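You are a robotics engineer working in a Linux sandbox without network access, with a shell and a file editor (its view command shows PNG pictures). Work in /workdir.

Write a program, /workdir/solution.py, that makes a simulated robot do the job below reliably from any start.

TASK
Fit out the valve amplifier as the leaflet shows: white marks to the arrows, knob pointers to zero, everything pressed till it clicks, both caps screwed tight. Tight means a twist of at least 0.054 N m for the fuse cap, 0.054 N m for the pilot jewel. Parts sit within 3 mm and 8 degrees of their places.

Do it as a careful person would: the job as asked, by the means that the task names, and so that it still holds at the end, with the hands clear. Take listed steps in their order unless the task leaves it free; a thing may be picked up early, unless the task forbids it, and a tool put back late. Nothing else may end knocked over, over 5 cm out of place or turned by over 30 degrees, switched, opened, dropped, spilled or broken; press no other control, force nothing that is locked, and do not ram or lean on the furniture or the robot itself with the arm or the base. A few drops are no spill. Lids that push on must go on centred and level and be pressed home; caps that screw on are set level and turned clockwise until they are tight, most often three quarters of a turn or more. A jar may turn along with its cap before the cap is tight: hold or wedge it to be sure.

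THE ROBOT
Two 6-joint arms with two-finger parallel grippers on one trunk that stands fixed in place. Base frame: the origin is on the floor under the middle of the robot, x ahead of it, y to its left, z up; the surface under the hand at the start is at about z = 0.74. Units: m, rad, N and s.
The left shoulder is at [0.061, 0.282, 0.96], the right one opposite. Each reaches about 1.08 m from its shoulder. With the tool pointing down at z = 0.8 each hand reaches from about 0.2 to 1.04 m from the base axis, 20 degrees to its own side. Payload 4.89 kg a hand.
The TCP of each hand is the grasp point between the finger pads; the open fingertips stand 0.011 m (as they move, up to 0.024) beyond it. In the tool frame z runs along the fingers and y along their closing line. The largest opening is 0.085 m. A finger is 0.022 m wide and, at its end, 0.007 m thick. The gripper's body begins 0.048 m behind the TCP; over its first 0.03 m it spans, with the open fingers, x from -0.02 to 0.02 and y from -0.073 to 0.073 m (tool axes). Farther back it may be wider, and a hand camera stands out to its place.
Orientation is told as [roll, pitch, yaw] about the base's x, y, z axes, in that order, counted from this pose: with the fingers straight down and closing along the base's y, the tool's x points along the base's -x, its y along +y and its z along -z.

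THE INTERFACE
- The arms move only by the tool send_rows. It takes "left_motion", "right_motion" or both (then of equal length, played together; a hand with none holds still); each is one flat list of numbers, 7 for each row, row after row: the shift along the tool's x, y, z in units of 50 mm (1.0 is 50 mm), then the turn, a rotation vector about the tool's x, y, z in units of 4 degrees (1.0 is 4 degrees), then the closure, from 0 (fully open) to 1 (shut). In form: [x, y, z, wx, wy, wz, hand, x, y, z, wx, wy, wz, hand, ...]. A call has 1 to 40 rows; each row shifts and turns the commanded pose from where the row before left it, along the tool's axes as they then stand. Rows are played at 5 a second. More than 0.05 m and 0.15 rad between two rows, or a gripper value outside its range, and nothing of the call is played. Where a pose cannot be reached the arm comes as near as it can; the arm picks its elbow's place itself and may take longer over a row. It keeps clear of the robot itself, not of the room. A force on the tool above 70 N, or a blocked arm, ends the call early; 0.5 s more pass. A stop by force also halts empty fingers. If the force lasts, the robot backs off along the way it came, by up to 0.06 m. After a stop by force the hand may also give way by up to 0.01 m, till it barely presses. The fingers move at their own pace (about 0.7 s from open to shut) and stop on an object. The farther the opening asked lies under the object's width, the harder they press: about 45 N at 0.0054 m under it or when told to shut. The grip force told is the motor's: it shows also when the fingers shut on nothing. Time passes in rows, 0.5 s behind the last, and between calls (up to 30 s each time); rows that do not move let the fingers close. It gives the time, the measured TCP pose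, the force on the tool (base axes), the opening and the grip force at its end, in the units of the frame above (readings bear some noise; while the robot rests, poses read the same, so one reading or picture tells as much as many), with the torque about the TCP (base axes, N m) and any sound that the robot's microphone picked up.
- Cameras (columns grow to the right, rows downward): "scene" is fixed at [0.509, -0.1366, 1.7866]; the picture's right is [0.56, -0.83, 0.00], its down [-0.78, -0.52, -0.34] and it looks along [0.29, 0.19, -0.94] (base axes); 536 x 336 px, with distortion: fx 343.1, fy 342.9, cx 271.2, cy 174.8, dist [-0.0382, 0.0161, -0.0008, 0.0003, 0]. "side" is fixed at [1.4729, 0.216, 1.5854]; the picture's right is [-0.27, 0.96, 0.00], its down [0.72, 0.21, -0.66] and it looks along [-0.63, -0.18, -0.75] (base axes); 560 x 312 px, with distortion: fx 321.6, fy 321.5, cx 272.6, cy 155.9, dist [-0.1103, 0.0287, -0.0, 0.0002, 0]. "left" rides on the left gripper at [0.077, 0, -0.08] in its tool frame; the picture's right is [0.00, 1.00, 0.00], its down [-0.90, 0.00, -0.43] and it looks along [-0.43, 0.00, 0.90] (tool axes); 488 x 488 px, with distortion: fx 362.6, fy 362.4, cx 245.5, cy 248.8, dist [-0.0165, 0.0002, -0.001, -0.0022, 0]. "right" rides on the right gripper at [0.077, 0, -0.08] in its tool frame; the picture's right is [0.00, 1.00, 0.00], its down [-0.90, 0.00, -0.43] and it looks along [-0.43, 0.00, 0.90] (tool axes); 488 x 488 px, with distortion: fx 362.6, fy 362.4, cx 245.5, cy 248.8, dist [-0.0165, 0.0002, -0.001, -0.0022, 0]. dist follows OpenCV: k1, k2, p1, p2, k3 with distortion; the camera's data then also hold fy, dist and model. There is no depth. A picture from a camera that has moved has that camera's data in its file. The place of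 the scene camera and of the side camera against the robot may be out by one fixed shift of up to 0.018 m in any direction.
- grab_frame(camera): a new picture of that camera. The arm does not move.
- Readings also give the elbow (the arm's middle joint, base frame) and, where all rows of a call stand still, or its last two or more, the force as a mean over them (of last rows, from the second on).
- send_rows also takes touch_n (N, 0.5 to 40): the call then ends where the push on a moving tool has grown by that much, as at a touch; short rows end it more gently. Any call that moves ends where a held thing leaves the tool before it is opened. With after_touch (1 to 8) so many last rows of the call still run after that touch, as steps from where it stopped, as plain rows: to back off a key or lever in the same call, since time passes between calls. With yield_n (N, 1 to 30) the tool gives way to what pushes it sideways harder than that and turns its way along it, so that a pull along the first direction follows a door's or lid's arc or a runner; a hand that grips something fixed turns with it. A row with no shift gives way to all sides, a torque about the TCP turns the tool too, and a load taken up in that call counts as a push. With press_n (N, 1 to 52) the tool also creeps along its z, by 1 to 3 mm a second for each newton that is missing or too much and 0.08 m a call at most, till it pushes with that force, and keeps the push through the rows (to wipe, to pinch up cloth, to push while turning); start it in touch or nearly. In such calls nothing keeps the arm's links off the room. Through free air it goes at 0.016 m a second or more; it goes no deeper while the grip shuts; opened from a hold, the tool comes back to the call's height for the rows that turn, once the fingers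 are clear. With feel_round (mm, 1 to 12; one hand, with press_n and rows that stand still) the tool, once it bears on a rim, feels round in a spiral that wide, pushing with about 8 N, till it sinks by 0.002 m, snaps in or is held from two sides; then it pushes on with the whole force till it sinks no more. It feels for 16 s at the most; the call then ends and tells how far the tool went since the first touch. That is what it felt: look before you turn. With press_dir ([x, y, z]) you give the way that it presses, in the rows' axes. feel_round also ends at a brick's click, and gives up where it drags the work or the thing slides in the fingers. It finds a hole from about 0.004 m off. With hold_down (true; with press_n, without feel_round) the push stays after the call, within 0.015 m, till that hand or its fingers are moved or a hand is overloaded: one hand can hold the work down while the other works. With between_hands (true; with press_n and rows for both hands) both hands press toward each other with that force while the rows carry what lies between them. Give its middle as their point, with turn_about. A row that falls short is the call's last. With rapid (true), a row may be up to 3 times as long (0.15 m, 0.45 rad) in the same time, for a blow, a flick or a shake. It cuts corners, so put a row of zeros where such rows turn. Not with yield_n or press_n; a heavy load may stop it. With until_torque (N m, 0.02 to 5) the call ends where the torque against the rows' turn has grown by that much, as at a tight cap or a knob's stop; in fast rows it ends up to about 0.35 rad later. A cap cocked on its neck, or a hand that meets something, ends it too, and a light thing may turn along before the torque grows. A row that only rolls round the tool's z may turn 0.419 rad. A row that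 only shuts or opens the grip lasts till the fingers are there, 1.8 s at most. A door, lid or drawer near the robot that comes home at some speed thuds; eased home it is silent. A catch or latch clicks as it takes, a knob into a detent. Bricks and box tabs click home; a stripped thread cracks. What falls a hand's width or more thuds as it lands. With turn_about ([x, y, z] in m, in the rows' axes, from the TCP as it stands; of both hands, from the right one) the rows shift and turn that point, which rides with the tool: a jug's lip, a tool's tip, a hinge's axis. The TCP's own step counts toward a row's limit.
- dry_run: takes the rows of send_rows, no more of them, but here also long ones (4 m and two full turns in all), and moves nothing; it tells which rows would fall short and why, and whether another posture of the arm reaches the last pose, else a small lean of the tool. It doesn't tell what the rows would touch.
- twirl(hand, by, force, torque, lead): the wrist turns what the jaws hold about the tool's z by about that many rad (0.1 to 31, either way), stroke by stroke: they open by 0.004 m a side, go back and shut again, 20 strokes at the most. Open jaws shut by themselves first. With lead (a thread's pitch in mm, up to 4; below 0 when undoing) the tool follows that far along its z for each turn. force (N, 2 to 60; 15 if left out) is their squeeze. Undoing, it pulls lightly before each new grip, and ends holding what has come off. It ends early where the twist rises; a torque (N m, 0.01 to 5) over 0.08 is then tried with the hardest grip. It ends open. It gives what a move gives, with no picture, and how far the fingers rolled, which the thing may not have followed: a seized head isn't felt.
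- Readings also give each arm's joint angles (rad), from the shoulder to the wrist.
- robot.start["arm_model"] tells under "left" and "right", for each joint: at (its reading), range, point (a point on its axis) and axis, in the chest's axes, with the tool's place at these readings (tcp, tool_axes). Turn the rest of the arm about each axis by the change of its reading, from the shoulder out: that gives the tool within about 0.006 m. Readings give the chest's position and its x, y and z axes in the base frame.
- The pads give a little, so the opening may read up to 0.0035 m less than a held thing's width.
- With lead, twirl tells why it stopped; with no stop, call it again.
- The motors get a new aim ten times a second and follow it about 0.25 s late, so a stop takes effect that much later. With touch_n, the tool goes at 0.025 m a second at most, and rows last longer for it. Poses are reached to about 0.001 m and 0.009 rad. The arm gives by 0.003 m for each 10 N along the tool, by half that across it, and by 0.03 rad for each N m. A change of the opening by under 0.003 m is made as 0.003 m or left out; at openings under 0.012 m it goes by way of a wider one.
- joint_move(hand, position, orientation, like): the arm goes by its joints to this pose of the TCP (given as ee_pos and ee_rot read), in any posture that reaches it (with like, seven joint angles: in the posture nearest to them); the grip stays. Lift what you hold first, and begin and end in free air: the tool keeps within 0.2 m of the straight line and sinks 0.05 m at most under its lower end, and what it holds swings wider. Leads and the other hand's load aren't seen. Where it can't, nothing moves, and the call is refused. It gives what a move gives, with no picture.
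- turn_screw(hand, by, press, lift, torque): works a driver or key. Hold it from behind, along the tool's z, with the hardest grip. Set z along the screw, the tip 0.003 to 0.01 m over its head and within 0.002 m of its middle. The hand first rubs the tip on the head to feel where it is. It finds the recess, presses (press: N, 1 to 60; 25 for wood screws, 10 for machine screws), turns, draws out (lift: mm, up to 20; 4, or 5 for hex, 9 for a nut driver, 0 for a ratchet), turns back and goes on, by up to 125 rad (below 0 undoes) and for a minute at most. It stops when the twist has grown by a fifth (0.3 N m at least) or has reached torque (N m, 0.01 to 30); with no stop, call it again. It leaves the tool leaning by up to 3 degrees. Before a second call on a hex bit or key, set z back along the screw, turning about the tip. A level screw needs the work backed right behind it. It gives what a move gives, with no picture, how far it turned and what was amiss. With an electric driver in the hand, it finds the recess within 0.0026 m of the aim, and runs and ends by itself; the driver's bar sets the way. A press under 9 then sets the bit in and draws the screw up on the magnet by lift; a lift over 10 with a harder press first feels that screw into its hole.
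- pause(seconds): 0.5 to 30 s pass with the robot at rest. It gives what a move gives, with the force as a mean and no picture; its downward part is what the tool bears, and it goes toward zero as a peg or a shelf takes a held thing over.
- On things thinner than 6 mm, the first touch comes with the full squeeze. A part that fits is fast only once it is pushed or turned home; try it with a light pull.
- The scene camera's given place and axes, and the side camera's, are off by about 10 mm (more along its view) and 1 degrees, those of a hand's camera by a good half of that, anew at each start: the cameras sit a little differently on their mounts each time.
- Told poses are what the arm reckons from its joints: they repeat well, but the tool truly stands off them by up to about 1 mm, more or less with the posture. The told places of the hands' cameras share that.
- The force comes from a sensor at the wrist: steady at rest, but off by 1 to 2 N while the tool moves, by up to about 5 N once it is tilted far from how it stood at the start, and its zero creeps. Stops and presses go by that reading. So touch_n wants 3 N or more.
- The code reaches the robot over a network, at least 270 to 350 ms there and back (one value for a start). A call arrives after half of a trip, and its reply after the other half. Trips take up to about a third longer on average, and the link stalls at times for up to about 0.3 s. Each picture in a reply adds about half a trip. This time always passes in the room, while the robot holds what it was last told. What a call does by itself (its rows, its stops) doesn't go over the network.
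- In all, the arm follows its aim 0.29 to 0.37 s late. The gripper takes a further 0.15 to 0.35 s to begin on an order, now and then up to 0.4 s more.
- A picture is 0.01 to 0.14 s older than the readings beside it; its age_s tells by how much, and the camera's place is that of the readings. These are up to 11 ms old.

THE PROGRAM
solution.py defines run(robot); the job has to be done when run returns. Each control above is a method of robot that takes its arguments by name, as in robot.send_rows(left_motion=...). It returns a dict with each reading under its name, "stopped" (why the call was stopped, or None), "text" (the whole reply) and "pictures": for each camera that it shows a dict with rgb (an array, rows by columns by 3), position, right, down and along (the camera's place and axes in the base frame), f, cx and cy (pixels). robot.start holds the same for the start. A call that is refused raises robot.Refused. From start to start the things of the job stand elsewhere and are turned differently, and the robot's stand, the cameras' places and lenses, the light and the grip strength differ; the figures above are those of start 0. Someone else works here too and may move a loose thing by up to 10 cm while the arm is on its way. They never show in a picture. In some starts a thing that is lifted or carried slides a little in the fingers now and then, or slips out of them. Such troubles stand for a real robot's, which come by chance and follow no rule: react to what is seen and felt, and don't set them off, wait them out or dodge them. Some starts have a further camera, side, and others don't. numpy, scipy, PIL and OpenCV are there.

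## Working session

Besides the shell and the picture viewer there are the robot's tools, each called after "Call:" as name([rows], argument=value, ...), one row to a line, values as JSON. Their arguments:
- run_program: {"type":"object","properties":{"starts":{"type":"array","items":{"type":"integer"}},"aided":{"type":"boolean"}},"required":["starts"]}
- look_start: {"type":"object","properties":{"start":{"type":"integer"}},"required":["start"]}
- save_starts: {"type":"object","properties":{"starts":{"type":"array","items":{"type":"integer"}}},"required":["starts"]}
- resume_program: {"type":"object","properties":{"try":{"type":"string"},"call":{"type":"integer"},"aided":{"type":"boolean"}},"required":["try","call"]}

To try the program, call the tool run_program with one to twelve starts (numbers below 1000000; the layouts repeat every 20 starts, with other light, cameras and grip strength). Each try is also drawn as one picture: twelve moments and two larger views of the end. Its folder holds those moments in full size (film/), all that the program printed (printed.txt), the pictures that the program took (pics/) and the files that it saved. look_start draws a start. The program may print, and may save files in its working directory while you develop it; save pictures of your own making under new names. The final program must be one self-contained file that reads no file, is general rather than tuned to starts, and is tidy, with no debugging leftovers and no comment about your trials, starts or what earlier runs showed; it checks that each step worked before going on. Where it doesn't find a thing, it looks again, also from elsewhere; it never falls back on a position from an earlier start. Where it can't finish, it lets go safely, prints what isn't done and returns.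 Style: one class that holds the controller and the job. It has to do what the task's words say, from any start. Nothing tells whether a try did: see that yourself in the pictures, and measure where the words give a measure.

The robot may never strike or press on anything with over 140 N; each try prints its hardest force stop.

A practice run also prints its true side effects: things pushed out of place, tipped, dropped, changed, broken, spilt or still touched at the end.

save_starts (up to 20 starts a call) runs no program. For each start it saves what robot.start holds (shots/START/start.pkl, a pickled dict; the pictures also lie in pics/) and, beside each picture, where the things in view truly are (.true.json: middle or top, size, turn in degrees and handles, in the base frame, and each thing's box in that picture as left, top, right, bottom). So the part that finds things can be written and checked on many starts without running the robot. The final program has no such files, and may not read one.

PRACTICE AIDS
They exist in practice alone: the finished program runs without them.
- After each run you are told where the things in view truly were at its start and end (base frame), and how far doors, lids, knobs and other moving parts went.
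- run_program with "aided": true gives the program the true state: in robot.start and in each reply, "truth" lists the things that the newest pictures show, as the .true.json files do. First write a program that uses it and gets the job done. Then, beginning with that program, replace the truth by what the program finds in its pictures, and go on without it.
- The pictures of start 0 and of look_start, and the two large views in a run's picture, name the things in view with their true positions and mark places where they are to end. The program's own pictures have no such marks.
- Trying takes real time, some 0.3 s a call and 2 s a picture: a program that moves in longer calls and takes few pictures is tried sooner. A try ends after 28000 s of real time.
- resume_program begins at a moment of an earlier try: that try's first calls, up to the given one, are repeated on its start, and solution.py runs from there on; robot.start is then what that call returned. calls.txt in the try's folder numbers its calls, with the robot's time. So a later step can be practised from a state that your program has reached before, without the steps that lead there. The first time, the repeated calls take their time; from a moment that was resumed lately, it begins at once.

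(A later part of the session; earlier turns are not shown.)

Call:
run_program(starts=[1,2,3,4,5,6,7,8,9,10,11,12], aided=true)

```text
start 1: the program ran to its end; ended at 955 s after 585 calls; force stops 0; side effects: none; picture: runs/011_start1/film.png
truly, at the start (base frame, m): mains fuse middle [0.758, 0.335, 0.765], turned -90.0 degrees; rectifier valve middle [0.925, 0.405, 0.802], turned -75.0 degrees; power valve middle [0.925, 0.265, 0.802], turned -75.0 degrees; power valve middle [0.925, 0.335, 0.802], turned -89.0 degrees; can capacitor middle [0.84, 0.265, 0.787], turned -101.0 degrees; can capacitor middle [0.84, 0.405, 0.787], turned -112.0 degrees; input transformer middle [0.84, 0.335, 0.78], turned -96.0 degrees; preamp valve middle [0.925, -0.225, 0.791], turned -95.0 degrees; preamp valve middle [0.925, -0.295, 0.791], turned -113.0 degrees; preamp valve middle [0.925, -0.365, 0.791], turned -113.0 degrees; valve shield middle [0.84, -0.225, 0.791], turned -90.0 degrees; valve shield middle [0.84, -0.295, 0.791], turned -90.0 degrees; valve shield middle [0.84, -0.365, 0.791], turned -90.0 degrees; pilot bulb middle [0.758, 0.265, 0.763], turned -90.0 degrees; fuse cap middle [0.69, 0.37, 0.762], turned -90.0 degrees; pilot jewel middle [0.69, 0.3, 0.764], turned -90.0 degrees
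truly, at the end (base frame, m): rectifier valve middle [0.918, 0.075, 0.848], turned -90.0 degrees; power valve middle [0.918, -0.05, 0.849], turned -90.0 degrees; power valve middle [0.918, 0.012, 0.848], turned -90.0 degrees; can capacitor middle [0.839, 0.11, 0.834], turned -90.0 degrees; can capacitor middle [0.839, 0.17, 0.834], turned -90.0 degrees; input transformer middle [0.838, -0.13, 0.827], turned -90.0 degrees; preamp valve middle [0.838, 0.05, 0.837], turned -89.0 degrees; preamp valve middle [0.838, -0.01, 0.837], turned -90.0 degrees; preamp valve middle [0.838, -0.07, 0.837], turned -90.0 degrees; valve shield middle [0.838, 0.05, 0.84], turned -90.0 degrees; valve shield middle [0.838, -0.01, 0.84], turned -90.0 degrees; valve shield middle [0.838, -0.07, 0.84], turned -90.0 degrees; fuse cap middle [0.77, 0.17, 0.821], turned -81.0 degrees; pilot jewel middle [0.77, 0.12, 0.817], turned -81.0 degrees; red pointer knob middle [0.77, 0.06, 0.81], turned -90.0 degrees; cream pointer knob middle [0.77, 0.0, 0.81], turned -90.0 degrees

start 2: the program ran to its end; ended at 966 s after 587 calls; force stops 0; side effects: none; picture: runs/011_start2/film.png
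truly, at the start (base frame, m): mains fuse middle [0.758, 0.335, 0.765], turned -90.0 degrees; rectifier valve middle [0.925, 0.405, 0.802], turned -75.0 degrees; power valve middle [0.925, 0.265, 0.802], turned -75.0 degrees; power valve middle [0.925, 0.335, 0.802], turned -89.0 degrees; can capacitor middle [0.84, 0.265, 0.787], turned -101.0 degrees; can capacitor middle [0.84, 0.405, 0.787], turned -112.0 degrees; input transformer middle [0.84, 0.335, 0.78], turned -96.0 degrees; preamp valve middle [0.925, -0.225, 0.791], turned -95.0 degrees; preamp valve middle [0.925, -0.295, 0.791], turned -113.0 degrees; preamp valve middle [0.925, -0.365, 0.791], turned -113.0 degrees; valve shield middle [0.84, -0.225, 0.791], turned -90.0 degrees; valve shield middle [0.84, -0.295, 0.791], turned -90.0 degrees; valve shield middle [0.84, -0.365, 0.791], turned -90.0 degrees; pilot bulb middle [0.758, 0.265, 0.763], turned -90.0 degrees; fuse cap middle [0.69, 0.37, 0.762], turned -90.0 degrees; pilot jewel middle [0.69, 0.3, 0.764], turned -90.0 degrees
truly, at the end (base frame, m): rectifier valve middle [0.918, 0.075, 0.849], turned -90.0 degrees; power valve middle [0.918, -0.05, 0.849], turned -90.0 degrees; power valve middle [0.919, 0.012, 0.849], turned -90.0 degrees; can capacitor middle [0.84, 0.11, 0.834], turned -91.0 degrees; can capacitor middle [0.839, 0.17, 0.834], turned -90.0 degrees; input transformer middle [0.838, -0.13, 0.828], turned -91.0 degrees; preamp valve middle [0.838, 0.05, 0.837], turned -90.0 degrees; preamp valve middle [0.838, -0.01, 0.837], turned -90.0 degrees; preamp valve middle [0.838, -0.07, 0.837], turned -89.0 degrees; valve shield middle [0.838, 0.05, 0.84], turned -90.0 degrees; valve shield middle [0.838, -0.01, 0.84],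 turned -90.0 degrees; valve shield middle [0.838, -0.07, 0.84], turned -90.0 degrees; fuse cap middle [0.77, 0.17, 0.821], turned -89.0 degrees; pilot jewel middle [0.77, 0.12, 0.817], turned -85.0 degrees; red pointer knob middle [0.77, 0.06, 0.81], turned -91.0 degrees; cream pointer knob middle [0.77, 0.0, 0.81], turned -90.0 degrees

start 3: the program ran to its end; ended at 952 s after 595 calls; force stops 0; side effects: none; picture: runs/011_start3/film.png
truly, at the start (base frame, m): mains fuse middle [0.758, 0.335, 0.765], turned -90.0 degrees; rectifier valve middle [0.925, 0.405, 0.802], turned -75.0 degrees; power valve middle [0.925, 0.265, 0.802], turned -75.0 degrees; power valve middle [0.925, 0.335, 0.802], turned -89.0 degrees; can capacitor middle [0.84, 0.265, 0.787], turned -101.0 degrees; can capacitor middle [0.84, 0.405, 0.787], turned -112.0 degrees; input transformer middle [0.84, 0.335, 0.78], turned -96.0 degrees; preamp valve middle [0.925, -0.225, 0.791], turned -95.0 degrees; preamp valve middle [0.925, -0.295, 0.791], turned -113.0 degrees; preamp valve middle [0.925, -0.365, 0.791], turned -113.0 degrees; valve shield middle [0.84, -0.225, 0.791], turned -90.0 degrees; valve shield middle [0.84, -0.295, 0.791], turned -90.0 degrees; valve shield middle [0.84, -0.365, 0.791], turned -90.0 degrees; pilot bulb middle [0.758, 0.265, 0.763], turned -90.0 degrees; fuse cap middle [0.69, 0.37, 0.762], turned -90.0 degrees; pilot jewel middle [0.69, 0.3, 0.764], turned -90.0 degrees
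truly, at the end (base frame, m): mains fuse middle [0.683, 0.168, 0.752], turned -103.0 degrees; rectifier valve middle [0.919, 0.075, 0.849], turned -91.0 degrees; power valve middle [0.918, -0.05, 0.849], turned -89.0 degrees; power valve middle [0.918, 0.012, 0.849], turned -90.0 degrees; can capacitor middle [0.873, 0.104, 0.824], turned -92.0 degrees; can capacitor middle [0.796, 0.145, 0.815], turned -130.0 degrees; input transformer middle [0.838, -0.13, 0.827], turned -90.0 degrees; preamp valve middle [0.838, 0.05, 0.837], turned -81.0 degrees; preamp valve middle [0.838, -0.01, 0.837], turned -90.0 degrees; preamp valve middle [0.839, -0.07, 0.837], turned -77.0 degrees; valve shield middle [0.838, 0.05, 0.84], turned -90.0 degrees; valve shield middle [0.838, -0.01, 0.84], turned -90.0 degrees; valve shield middle [0.838, -0.07, 0.84], turned -90.0 degrees; pilot bulb middle [0.77, 0.12, 0.812], turned -90.0 degrees; fuse cap middle [0.808, 0.186, 0.806], turned 31.0 degrees; pilot jewel middle [0.77, 0.12, 0.817], turned -95.0 degrees

start 4: the program ran to its end; ended at 1003 s after 575 calls; force stops 0; side effects: none; picture: runs/011_start4/film.png
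truly, at the start (base frame, m): mains fuse middle [0.758, 0.335, 0.765], turned -90.0 degrees; rectifier valve middle [0.925, 0.405, 0.802], turned -75.0 degrees; power valve middle [0.925, 0.265, 0.802], turned -75.0 degrees; power valve middle [0.925, 0.335, 0.802], turned -89.0 degrees; can capacitor middle [0.84, 0.265, 0.787], turned -101.0 degrees; can capacitor middle [0.84, 0.405, 0.787], turned -112.0 degrees; input transformer middle [0.84, 0.335, 0.78], turned -96.0 degrees; preamp valve middle [0.925, -0.225, 0.791], turned -95.0 degrees; preamp valve middle [0.925, -0.295, 0.791], turned -113.0 degrees; preamp valve middle [0.925, -0.365, 0.791], turned -113.0 degrees; valve shield middle [0.84, -0.225, 0.791], turned -90.0 degrees; valve shield middle [0.84, -0.295, 0.791], turned -90.0 degrees; valve shield middle [0.84, -0.365, 0.791], turned -90.0 degrees; pilot bulb middle [0.758, 0.265, 0.763], turned -90.0 degrees; fuse cap middle [0.69, 0.37, 0.762], turned -90.0 degrees; pilot jewel middle [0.69, 0.3, 0.764], turned -90.0 degrees
truly, at the end (base frame, m): rectifier valve middle [0.918, 0.075, 0.849], turned -90.0 degrees; power valve middle [0.918, -0.05, 0.849], turned -89.0 degrees; power valve middle [0.918, 0.012, 0.849], turned -90.0 degrees; can capacitor middle [0.839, 0.11, 0.834], turned -90.0 degrees; can capacitor middle [0.838, 0.17, 0.834], turned -90.0 degrees; input transformer middle [0.838, -0.13, 0.827], turned -90.0 degrees; preamp valve middle [0.838, 0.05, 0.837], turned -90.0 degrees; preamp valve middle [0.838, -0.01, 0.837], turned -90.0 degrees; preamp valve middle [0.838, -0.07, 0.837], turned -89.0 degrees; valve shield middle [0.838, 0.05, 0.84], turned -90.0 degrees; valve shield middle [0.838, -0.01, 0.84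], turned -91.0 degrees; valve shield middle [0.838, -0.07, 0.84], turned -90.0 degrees; pilot bulb middle [0.77, 0.12, 0.812], turned -90.0 degrees; fuse cap middle [0.77, 0.17, 0.821], turned 160.0 degrees; pilot jewel middle [0.77, 0.12, 0.817], turned -80.0 degrees; red pointer knob middle [0.774, 0.06, 0.817], turned -89.0 degrees

start 5: the program ran to its end; ended at 1019 s after 588 calls; force stops 0; side effects: none; picture: runs/011_start5/film.png
truly, at the start (base frame, m): mains fuse middle [0.758, 0.335, 0.765], turned -90.0 degrees; rectifier valve middle [0.925, 0.405, 0.802], turned -75.0 degrees; power valve middle [0.925, 0.265, 0.802], turned -75.0 degrees; power valve middle [0.925, 0.335, 0.802], turned -89.0 degrees; can capacitor middle [0.84, 0.265, 0.787], turned -101.0 degrees; can capacitor middle [0.84, 0.405, 0.787], turned -112.0 degrees; input transformer middle [0.84, 0.335, 0.78], turned -96.0 degrees; preamp valve middle [0.925, -0.225, 0.791], turned -95.0 degrees; preamp valve middle [0.925, -0.295, 0.791], turned -113.0 degrees; preamp valve middle [0.925, -0.365, 0.791], turned -113.0 degrees; valve shield middle [0.84, -0.225, 0.791], turned -90.0 degrees; valve shield middle [0.84, -0.295, 0.791], turned -90.0 degrees; valve shield middle [0.84, -0.365, 0.791], turned -90.0 degrees; pilot bulb middle [0.758, 0.265, 0.763], turned -90.0 degrees; fuse cap middle [0.69, 0.37, 0.762], turned -90.0 degrees; pilot jewel middle [0.69, 0.3, 0.764], turned -90.0 degrees
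truly, at the end (base frame, m): rectifier valve middle [0.919, 0.075, 0.849], turned -90.0 degrees; power valve middle [0.919, -0.05, 0.849], turned -90.0 degrees; power valve middle [0.919, 0.012, 0.849], turned -90.0 degrees; can capacitor middle [0.808, 0.084, 0.814], turned 120.0 degrees; can capacitor middle [0.839, 0.17, 0.834], turned -90.0 degrees; input transformer middle [0.838, -0.13, 0.827], turned -90.0 degrees; preamp valve middle [0.838, 0.05, 0.837], turned -90.0 degrees; preamp valve middle [0.838, -0.01, 0.837], turned -90.0 degrees; preamp valve middle [0.838, -0.07, 0.837], turned -89.0 degrees; valve shield middle [0.838, 0.05, 0.84], turned -90.0 degrees; valve shield middle [0.838, -0.01, 0.84], turned -90.0 degrees; valve shield middle [0.838, -0.07, 0.84], turned -90.0 degrees; fuse cap middle [0.77, 0.17, 0.821], turned -81.0 degrees; pilot jewel middle [0.77, 0.12, 0.817], turned -81.0 degrees; red pointer knob middle [0.741, 0.049, 0.809], turned -66.0 degrees; cream pointer knob middle [0.77, 0.0, 0.81], turned -91.0 degrees

start 6: the program ran to its end; ended at 978 s after 587 calls; force stops 0; side effects: none; picture: runs/011_start6/film.png
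truly, at the start (base frame, m): mains fuse middle [0.758, 0.335, 0.765], turned -90.0 degrees; rectifier valve middle [0.925, 0.405, 0.802], turned -75.0 degrees; power valve middle [0.925, 0.265, 0.802], turned -75.0 degrees; power valve middle [0.925, 0.335, 0.802], turned -89.0 degrees; can capacitor middle [0.84, 0.265, 0.787], turned -101.0 degrees; can capacitor middle [0.84, 0.405, 0.787], turned -112.0 degrees; input transformer middle [0.84, 0.335, 0.78], turned -96.0 degrees; preamp valve middle [0.925, -0.225, 0.791], turned -95.0 degrees; preamp valve middle [0.925, -0.295, 0.791], turned -113.0 degrees; preamp valve middle [0.925, -0.365, 0.791], turned -113.0 degrees; valve shield middle [0.84, -0.225, 0.791], turned -90.0 degrees; valve shield middle [0.84, -0.295, 0.791], turned -90.0 degrees; valve shield middle [0.84, -0.365, 0.791], turned -90.0 degrees; pilot bulb middle [0.758, 0.265, 0.763], turned -90.0 degrees; fuse cap middle [0.69, 0.37, 0.762], turned -90.0 degrees; pilot jewel middle [0.69, 0.3, 0.764], turned -90.0 degrees
truly, at the end (base frame, m): rectifier valve middle [0.919, 0.075, 0.849], turned -90.0 degrees; power valve middle [0.918, -0.05, 0.849], turned -90.0 degrees; power valve middle [0.919, 0.012, 0.849], turned -90.0 degrees; can capacitor middle [0.84, 0.11, 0.834], turned -91.0 degrees; can capacitor middle [0.84, 0.17, 0.834], turned -91.0 degrees; input transformer middle [0.838, -0.13, 0.827], turned -90.0 degrees; preamp valve middle [0.839, 0.05, 0.837], turned -89.0 degrees; preamp valve middle [0.838, -0.01, 0.837], turned -90.0 degrees; preamp valve middle [0.838, -0.07, 0.837], turned -90.0 degrees; valve shield middle [0.838, 0.05, 0.84], turned -90.0 degrees; valve shield middle [0.838, -0.01, 0.84],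 turned -90.0 degrees; valve shield middle [0.838, -0.07, 0.84], turned -90.0 degrees; fuse cap middle [0.77, 0.17, 0.821], turned -89.0 degrees; pilot jewel middle [0.77, 0.12, 0.817], turned -95.0 degrees; red pointer knob middle [0.77, 0.06, 0.81], turned -90.0 degrees; cream pointer knob middle [0.77, 0.0, 0.81], turned -92.0 degrees

start 7: the program ran to its end; ended at 974 s after 585 calls; force stops 0; side effects: none; picture: runs/011_start7/film.png
truly, at the start (base frame, m): mains fuse middle [0.758, 0.335, 0.765], turned -90.0 degrees; rectifier valve middle [0.925, 0.405, 0.802], turned -75.0 degrees; power valve middle [0.925, 0.265, 0.802], turned -75.0 degrees; power valve middle [0.925, 0.335, 0.802], turned -89.0 degrees; can capacitor middle [0.84, 0.265, 0.787], turned -101.0 degrees; can capacitor middle [0.84, 0.405, 0.787], turned -112.0 degrees; input transformer middle [0.84, 0.335, 0.78], turned -96.0 degrees; preamp valve middle [0.925, -0.225, 0.791], turned -95.0 degrees; preamp valve middle [0.925, -0.295, 0.791], turned -113.0 degrees; preamp valve middle [0.925, -0.365, 0.791], turned -113.0 degrees; valve shield middle [0.84, -0.225, 0.791], turned -90.0 degrees; valve shield middle [0.84, -0.295, 0.791], turned -90.0 degrees; valve shield middle [0.84, -0.365, 0.791], turned -90.0 degrees; pilot bulb middle [0.758, 0.265, 0.763], turned -90.0 degrees; fuse cap middle [0.69, 0.37, 0.762], turned -90.0 degrees; pilot jewel middle [0.69, 0.3, 0.764], turned -90.0 degrees
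truly, at the end (base frame, m): rectifier valve middle [0.918, 0.075, 0.848], turned -90.0 degrees; power valve middle [0.918, -0.05, 0.849], turned -89.0 degrees; power valve middle [0.918, 0.012, 0.849], turned -90.0 degrees; can capacitor middle [0.84, 0.11, 0.835], turned -91.0 degrees; can capacitor middle [0.838, 0.17, 0.834], turned -91.0 degrees; input transformer middle [0.838, -0.13, 0.827], turned -90.0 degrees; preamp valve middle [0.838, 0.05, 0.837], turned -90.0 degrees; preamp valve middle [0.838, -0.01, 0.837], turned -90.0 degrees; preamp valve middle [0.838, -0.07, 0.837], turned -90.0 degrees; valve shield middle [0.838, 0.05, 0.84], turned -90.0 degrees; valve shield middle [0.838, -0.01, 0.84], turned -90.0 degrees; valve shield middle [0.838, -0.07, 0.84], turned -90.0 degrees; fuse cap middle [0.77, 0.17, 0.821], turned -127.0 degrees; pilot jewel middle [0.77, 0.12, 0.817], turned -81.0 degrees; red pointer knob middle [0.77, 0.06, 0.81], turned -90.0 degrees; cream pointer knob middle [0.769, 0.0, 0.812], turned -86.0 degrees

start 8: the program ran to its end; ended at 981 s after 587 calls; force stops 0; side effects: none; picture: runs/011_start8/film.png
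truly, at the start (base frame, m): mains fuse middle [0.758, 0.335, 0.765], turned -90.0 degrees; rectifier valve middle [0.925, 0.405, 0.802], turned -75.0 degrees; power valve middle [0.925, 0.265, 0.802], turned -75.0 degrees; power valve middle [0.925, 0.335, 0.802], turned -89.0 degrees; can capacitor middle [0.84, 0.265, 0.787], turned -101.0 degrees; can capacitor middle [0.84, 0.405, 0.787], turned -112.0 degrees; input transformer middle [0.84, 0.335, 0.78], turned -96.0 degrees; preamp valve middle [0.925, -0.225, 0.791], turned -95.0 degrees; preamp valve middle [0.925, -0.295, 0.791], turned -113.0 degrees; preamp valve middle [0.925, -0.365, 0.791], turned -113.0 degrees; valve shield middle [0.84, -0.225, 0.791], turned -90.0 degrees; valve shield middle [0.84, -0.295, 0.791], turned -90.0 degrees; valve shield middle [0.84, -0.365, 0.791], turned -90.0 degrees; pilot bulb middle [0.758, 0.265, 0.763], turned -90.0 degrees; fuse cap middle [0.69, 0.37, 0.762], turned -90.0 degrees; pilot jewel middle [0.69, 0.3, 0.764], turned -90.0 degrees
truly, at the end (base frame, m): rectifier valve middle [0.918, 0.075, 0.848], turned -90.0 degrees; power valve middle [0.918, -0.05, 0.849], turned -90.0 degrees; power valve middle [0.918, 0.012, 0.849], turned -91.0 degrees; can capacitor middle [0.84, 0.11, 0.834], turned -90.0 degrees; can capacitor middle [0.839, 0.17, 0.834], turned -91.0 degrees; input transformer middle [0.838, -0.13, 0.827], turned -90.0 degrees; preamp valve middle [0.838, 0.05, 0.837], turned -89.0 degrees; preamp valve middle [0.838, -0.01, 0.837], turned -90.0 degrees; preamp valve middle [0.838, -0.07, 0.837], turned -90.0 degrees; valve shield middle [0.838, 0.05, 0.84], turned -90.0 degrees; valve shield middle [0.838, -0.01, 0.84],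 turned -90.0 degrees; valve shield middle [0.838, -0.07, 0.84], turned -90.0 degrees; fuse cap middle [0.77, 0.17, 0.821], turned -81.0 degrees; pilot jewel middle [0.77, 0.12, 0.817], turned -80.0 degrees; red pointer knob middle [0.77, 0.06, 0.812], turned -90.0 degrees; cream pointer knob middle [0.77, 0.0, 0.812], turned -90.0 degrees

start 9: the program ran to its end; ended at 1044 s after 593 calls; force stops 0; side effects: none; picture: runs/011_start9/film.png
truly, at the start (base frame, m): mains fuse middle [0.758, 0.335, 0.765], turned -90.0 degrees; rectifier valve middle [0.925, 0.405, 0.802], turned -75.0 degrees; power valve middle [0.925, 0.265, 0.802], turned -75.0 degrees; power valve middle [0.925, 0.335, 0.802], turned -89.0 degrees; can capacitor middle [0.84, 0.265, 0.787], turned -101.0 degrees; can capacitor middle [0.84, 0.405, 0.787], turned -112.0 degrees; input transformer middle [0.84, 0.335, 0.78], turned -96.0 degrees; preamp valve middle [0.925, -0.225, 0.791], turned -95.0 degrees; preamp valve middle [0.925, -0.295, 0.791], turned -113.0 degrees; preamp valve middle [0.925, -0.365, 0.791], turned -113.0 degrees; valve shield middle [0.84, -0.225, 0.791], turned -90.0 degrees; valve shield middle [0.84, -0.295, 0.791], turned -90.0 degrees; valve shield middle [0.84, -0.365, 0.791], turned -90.0 degrees; pilot bulb middle [0.758, 0.265, 0.763], turned -90.0 degrees; fuse cap middle [0.69, 0.37, 0.762], turned -90.0 degrees; pilot jewel middle [0.69, 0.3, 0.764], turned -90.0 degrees
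truly, at the end (base frame, m): rectifier valve middle [0.919, 0.075, 0.849], turned -90.0 degrees; power valve middle [0.919, -0.05, 0.849], turned -90.0 degrees; power valve middle [0.919, 0.012, 0.849], turned -91.0 degrees; can capacitor middle [0.84, 0.11, 0.835], turned -91.0 degrees; can capacitor middle [0.839, 0.17, 0.834], turned -91.0 degrees; input transformer middle [0.838, -0.13, 0.827], turned -90.0 degrees; preamp valve middle [0.839, 0.05, 0.837], turned -89.0 degrees; preamp valve middle [0.789, -0.038, 0.812], turned 86.0 degrees; preamp valve middle [0.839, -0.07, 0.837], turned -90.0 degrees; valve shield middle [0.838, 0.05, 0.841], turned -90.0 degrees; valve shield middle [0.838, -0.01, 0.84], turned -90.0 degrees; valve shield middle [0.838, -0.07, 0.84], turned -90.0 degrees; fuse cap middle [0.77, 0.17, 0.821], turned -80.0 degrees; pilot jewel middle [0.77, 0.12, 0.817], turned -80.0 degrees; red pointer knob middle [0.77, 0.06, 0.81], turned -90.0 degrees; cream pointer knob middle [0.77, 0.0, 0.81], turned -91.0 degrees

start 10: the program ran to its end; ended at 1005 s after 584 calls; force stops 0; side effects: none; picture: runs/011_start10/film.png
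truly, at the start (base frame, m): rectifier valve middle [0.925, 0.405, 0.802], turned -75.0 degrees; power valve middle [0.925, 0.265, 0.802], turned -75.0 degrees; power valve middle [0.925, 0.335, 0.802], turned -89.0 degrees; can capacitor middle [0.84, 0.265, 0.787], turned -101.0 degrees; can capacitor middle [0.84, 0.405, 0.787], turned -112.0 degrees; input transformer middle [0.84, 0.335, 0.78], turned -96.0 degrees; preamp valve middle [0.925, -0.225, 0.791], turned -95.0 degrees; preamp valve middle [0.925, -0.295, 0.791], turned -113.0 degrees; preamp valve middle [0.925, -0.365, 0.791], turned -113.0 degrees; valve shield middle [0.84, -0.225, 0.791], turned -90.0 degrees; valve shield middle [0.84, -0.295, 0.791], turned -90.0 degrees; valve shield middle [0.84, -0.365, 0.791], turned -90.0 degrees; pilot bulb middle [0.758, 0.265, 0.763], turned -90.0 degrees; fuse cap middle [0.69, 0.37, 0.762], turned -90.0 degrees; pilot jewel middle [0.69, 0.3, 0.764], turned -90.0 degrees; red pointer knob middle [0.76, -0.365, 0.759], turned -65.0 degrees
truly, at the end (base frame, m): rectifier valve middle [0.918, 0.075, 0.848], turned -90.0 degrees; power valve middle [0.918, -0.05, 0.849], turned -89.0 degrees; power valve middle [0.919, 0.012, 0.849], turned -91.0 degrees; can capacitor middle [0.839, 0.11, 0.834], turned -90.0 degrees; can capacitor middle [0.838, 0.17, 0.833], turned -90.0 degrees; input transformer middle [0.838, -0.13, 0.827], turned -90.0 degrees; preamp valve middle [0.838, 0.05, 0.837], turned -89.0 degrees; preamp valve middle [0.839, -0.01, 0.837], turned -90.0 degrees; preamp valve middle [0.838, -0.07, 0.837], turned -90.0 degrees; valve shield middle [0.838, 0.05, 0.84], turned -90.0 degrees; valve shield middle [0.838, -0.01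, 0.84], turned -90.0 degrees; valve shield middle [0.838, -0.07, 0.84], turned -90.0 degrees; fuse cap middle [0.77, 0.17, 0.821], turned -87.0 degrees; pilot jewel middle [0.77, 0.12, 0.817], turned -105.0 degrees; red pointer knob middle [0.77, 0.06, 0.81], turned -90.0 degrees; cream pointer knob middle [0.77, 0.0, 0.81], turned -90.0 degrees

start 11: the program ran to its end; ended at 980 s after 584 calls; force stops 0; side effects: none; picture: runs/011_start11/film.png
truly, at the start (base frame, m): mains fuse middle [0.758, 0.335, 0.765], turned -90.0 degrees; rectifier valve middle [0.925, 0.405, 0.802], turned -75.0 degrees; power valve middle [0.925, 0.265, 0.802], turned -75.0 degrees; power valve middle [0.925, 0.335, 0.802], turned -89.0 degrees; can capacitor middle [0.84, 0.265, 0.787], turned -101.0 degrees; can capacitor middle [0.84, 0.405, 0.787], turned -112.0 degrees; input transformer middle [0.84, 0.335, 0.78], turned -96.0 degrees; preamp valve middle [0.925, -0.225, 0.791], turned -95.0 degrees; preamp valve middle [0.925, -0.295, 0.791], turned -113.0 degrees; preamp valve middle [0.925, -0.365, 0.791], turned -113.0 degrees; valve shield middle [0.84, -0.225, 0.791], turned -90.0 degrees; valve shield middle [0.84, -0.295, 0.791], turned -90.0 degrees; valve shield middle [0.84, -0.365, 0.791], turned -90.0 degrees; pilot bulb middle [0.758, 0.265, 0.763], turned -90.0 degrees; fuse cap middle [0.69, 0.37, 0.762], turned -90.0 degrees; pilot jewel middle [0.69, 0.3, 0.764], turned -90.0 degrees
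truly, at the end (base frame, m): rectifier valve middle [0.918, 0.075, 0.848], turned -90.0 degrees; power valve middle [0.918, -0.05, 0.849], turned -89.0 degrees; power valve middle [0.919, 0.012, 0.849], turned -90.0 degrees; can capacitor middle [0.84, 0.11, 0.834], turned -91.0 degrees; can capacitor middle [0.84, 0.17, 0.834], turned -90.0 degrees; input transformer middle [0.838, -0.13, 0.827], turned -89.0 degrees; preamp valve middle [0.839, 0.05, 0.837], turned -90.0 degrees; preamp valve middle [0.838, -0.01, 0.837], turned -90.0 degrees; preamp valve middle [0.838, -0.07, 0.837], turned -90.0 degrees; valve shield middle [0.838, 0.05, 0.84], turned -90.0 degrees; valve shield middle [0.838, -0.01, 0.84], turned -90.0 degrees; valve shield middle [0.838, -0.07, 0.84], turned -90.0 degrees; pilot bulb middle [0.77, 0.12, 0.812], turned -90.0 degrees; fuse cap middle [0.77, 0.17, 0.821], turned -81.0 degrees; pilot jewel middle [0.77, 0.12, 0.817], turned -80.0 degrees; red pointer knob middle [0.77, 0.06, 0.81], turned -90.0 degrees

start 12: the program ran to its end; ended at 966 s after 564 calls; force stops 0; side effects: none; picture: runs/011_start12/film.png
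truly, at the start (base frame, m): mains fuse middle [0.758, 0.335, 0.765], turned -90.0 degrees; rectifier valve middle [0.925, 0.405, 0.802], turned -75.0 degrees; power valve middle [0.925, 0.265, 0.802], turned -75.0 degrees; power valve middle [0.925, 0.335, 0.802], turned -89.0 degrees; can capacitor middle [0.84, 0.265, 0.787], turned -101.0 degrees; can capacitor middle [0.84, 0.405, 0.787], turned -112.0 degrees; input transformer middle [0.84, 0.335, 0.78], turned -96.0 degrees; preamp valve middle [0.925, -0.225, 0.791], turned -95.0 degrees; preamp valve middle [0.925, -0.295, 0.791], turned -113.0 degrees; preamp valve middle [0.925, -0.365, 0.791], turned -113.0 degrees; valve shield middle [0.84, -0.225, 0.791], turned -90.0 degrees; valve shield middle [0.84, -0.295, 0.791], turned -90.0 degrees; valve shield middle [0.84, -0.365, 0.791], turned -90.0 degrees; pilot bulb middle [0.758, 0.265, 0.763], turned -90.0 degrees; fuse cap middle [0.69, 0.37, 0.762], turned -90.0 degrees; pilot jewel middle [0.69, 0.3, 0.764], turned -90.0 degrees
truly, at the end (base frame, m): rectifier valve middle [0.918, 0.075, 0.849], turned -81.0 degrees; power valve middle [0.917, -0.05, 0.849], turned -84.0 degrees; power valve middle [0.918, 0.012, 0.848], turned -99.0 degrees; can capacitor middle [0.839, 0.11, 0.834], turned -83.0 degrees; can capacitor middle [0.838, 0.17, 0.834], turned -90.0 degrees; input transformer middle [0.838, -0.13, 0.827], turned -90.0 degrees; preamp valve middle [0.838, 0.05, 0.837], turned -89.0 degrees; preamp valve middle [0.838, -0.01, 0.837], turned -90.0 degrees; preamp valve middle [0.838, -0.07, 0.837], turned -90.0 degrees; valve shield middle [0.838, 0.05, 0.841], turned -90.0 degrees; valve shield middle [0.802, -0.203, 0.767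], turned -125.0 degrees; valve shield middle [0.838, -0.07, 0.841], turned -90.0 degrees; fuse cap middle [0.77, 0.17, 0.821], turned -89.0 degrees; pilot jewel middle [0.77, 0.12, 0.817], turned -88.0 degrees; red pointer knob middle [0.77, 0.06, 0.81], turned -90.0 degrees; cream pointer knob middle [0.76, -0.226, 0.759], turned -82.0 degrees
```

```bash
cd /workdir; grep -H EVENT runs/011*/log.txt | cut -c1-250
```

```text
runs/011_start12/log.txt:EVENT lost shield carried
runs/011_start12/log.txt:EVENT moved late knob None
runs/011_start4/log.txt:EVENT lost knob up30
```

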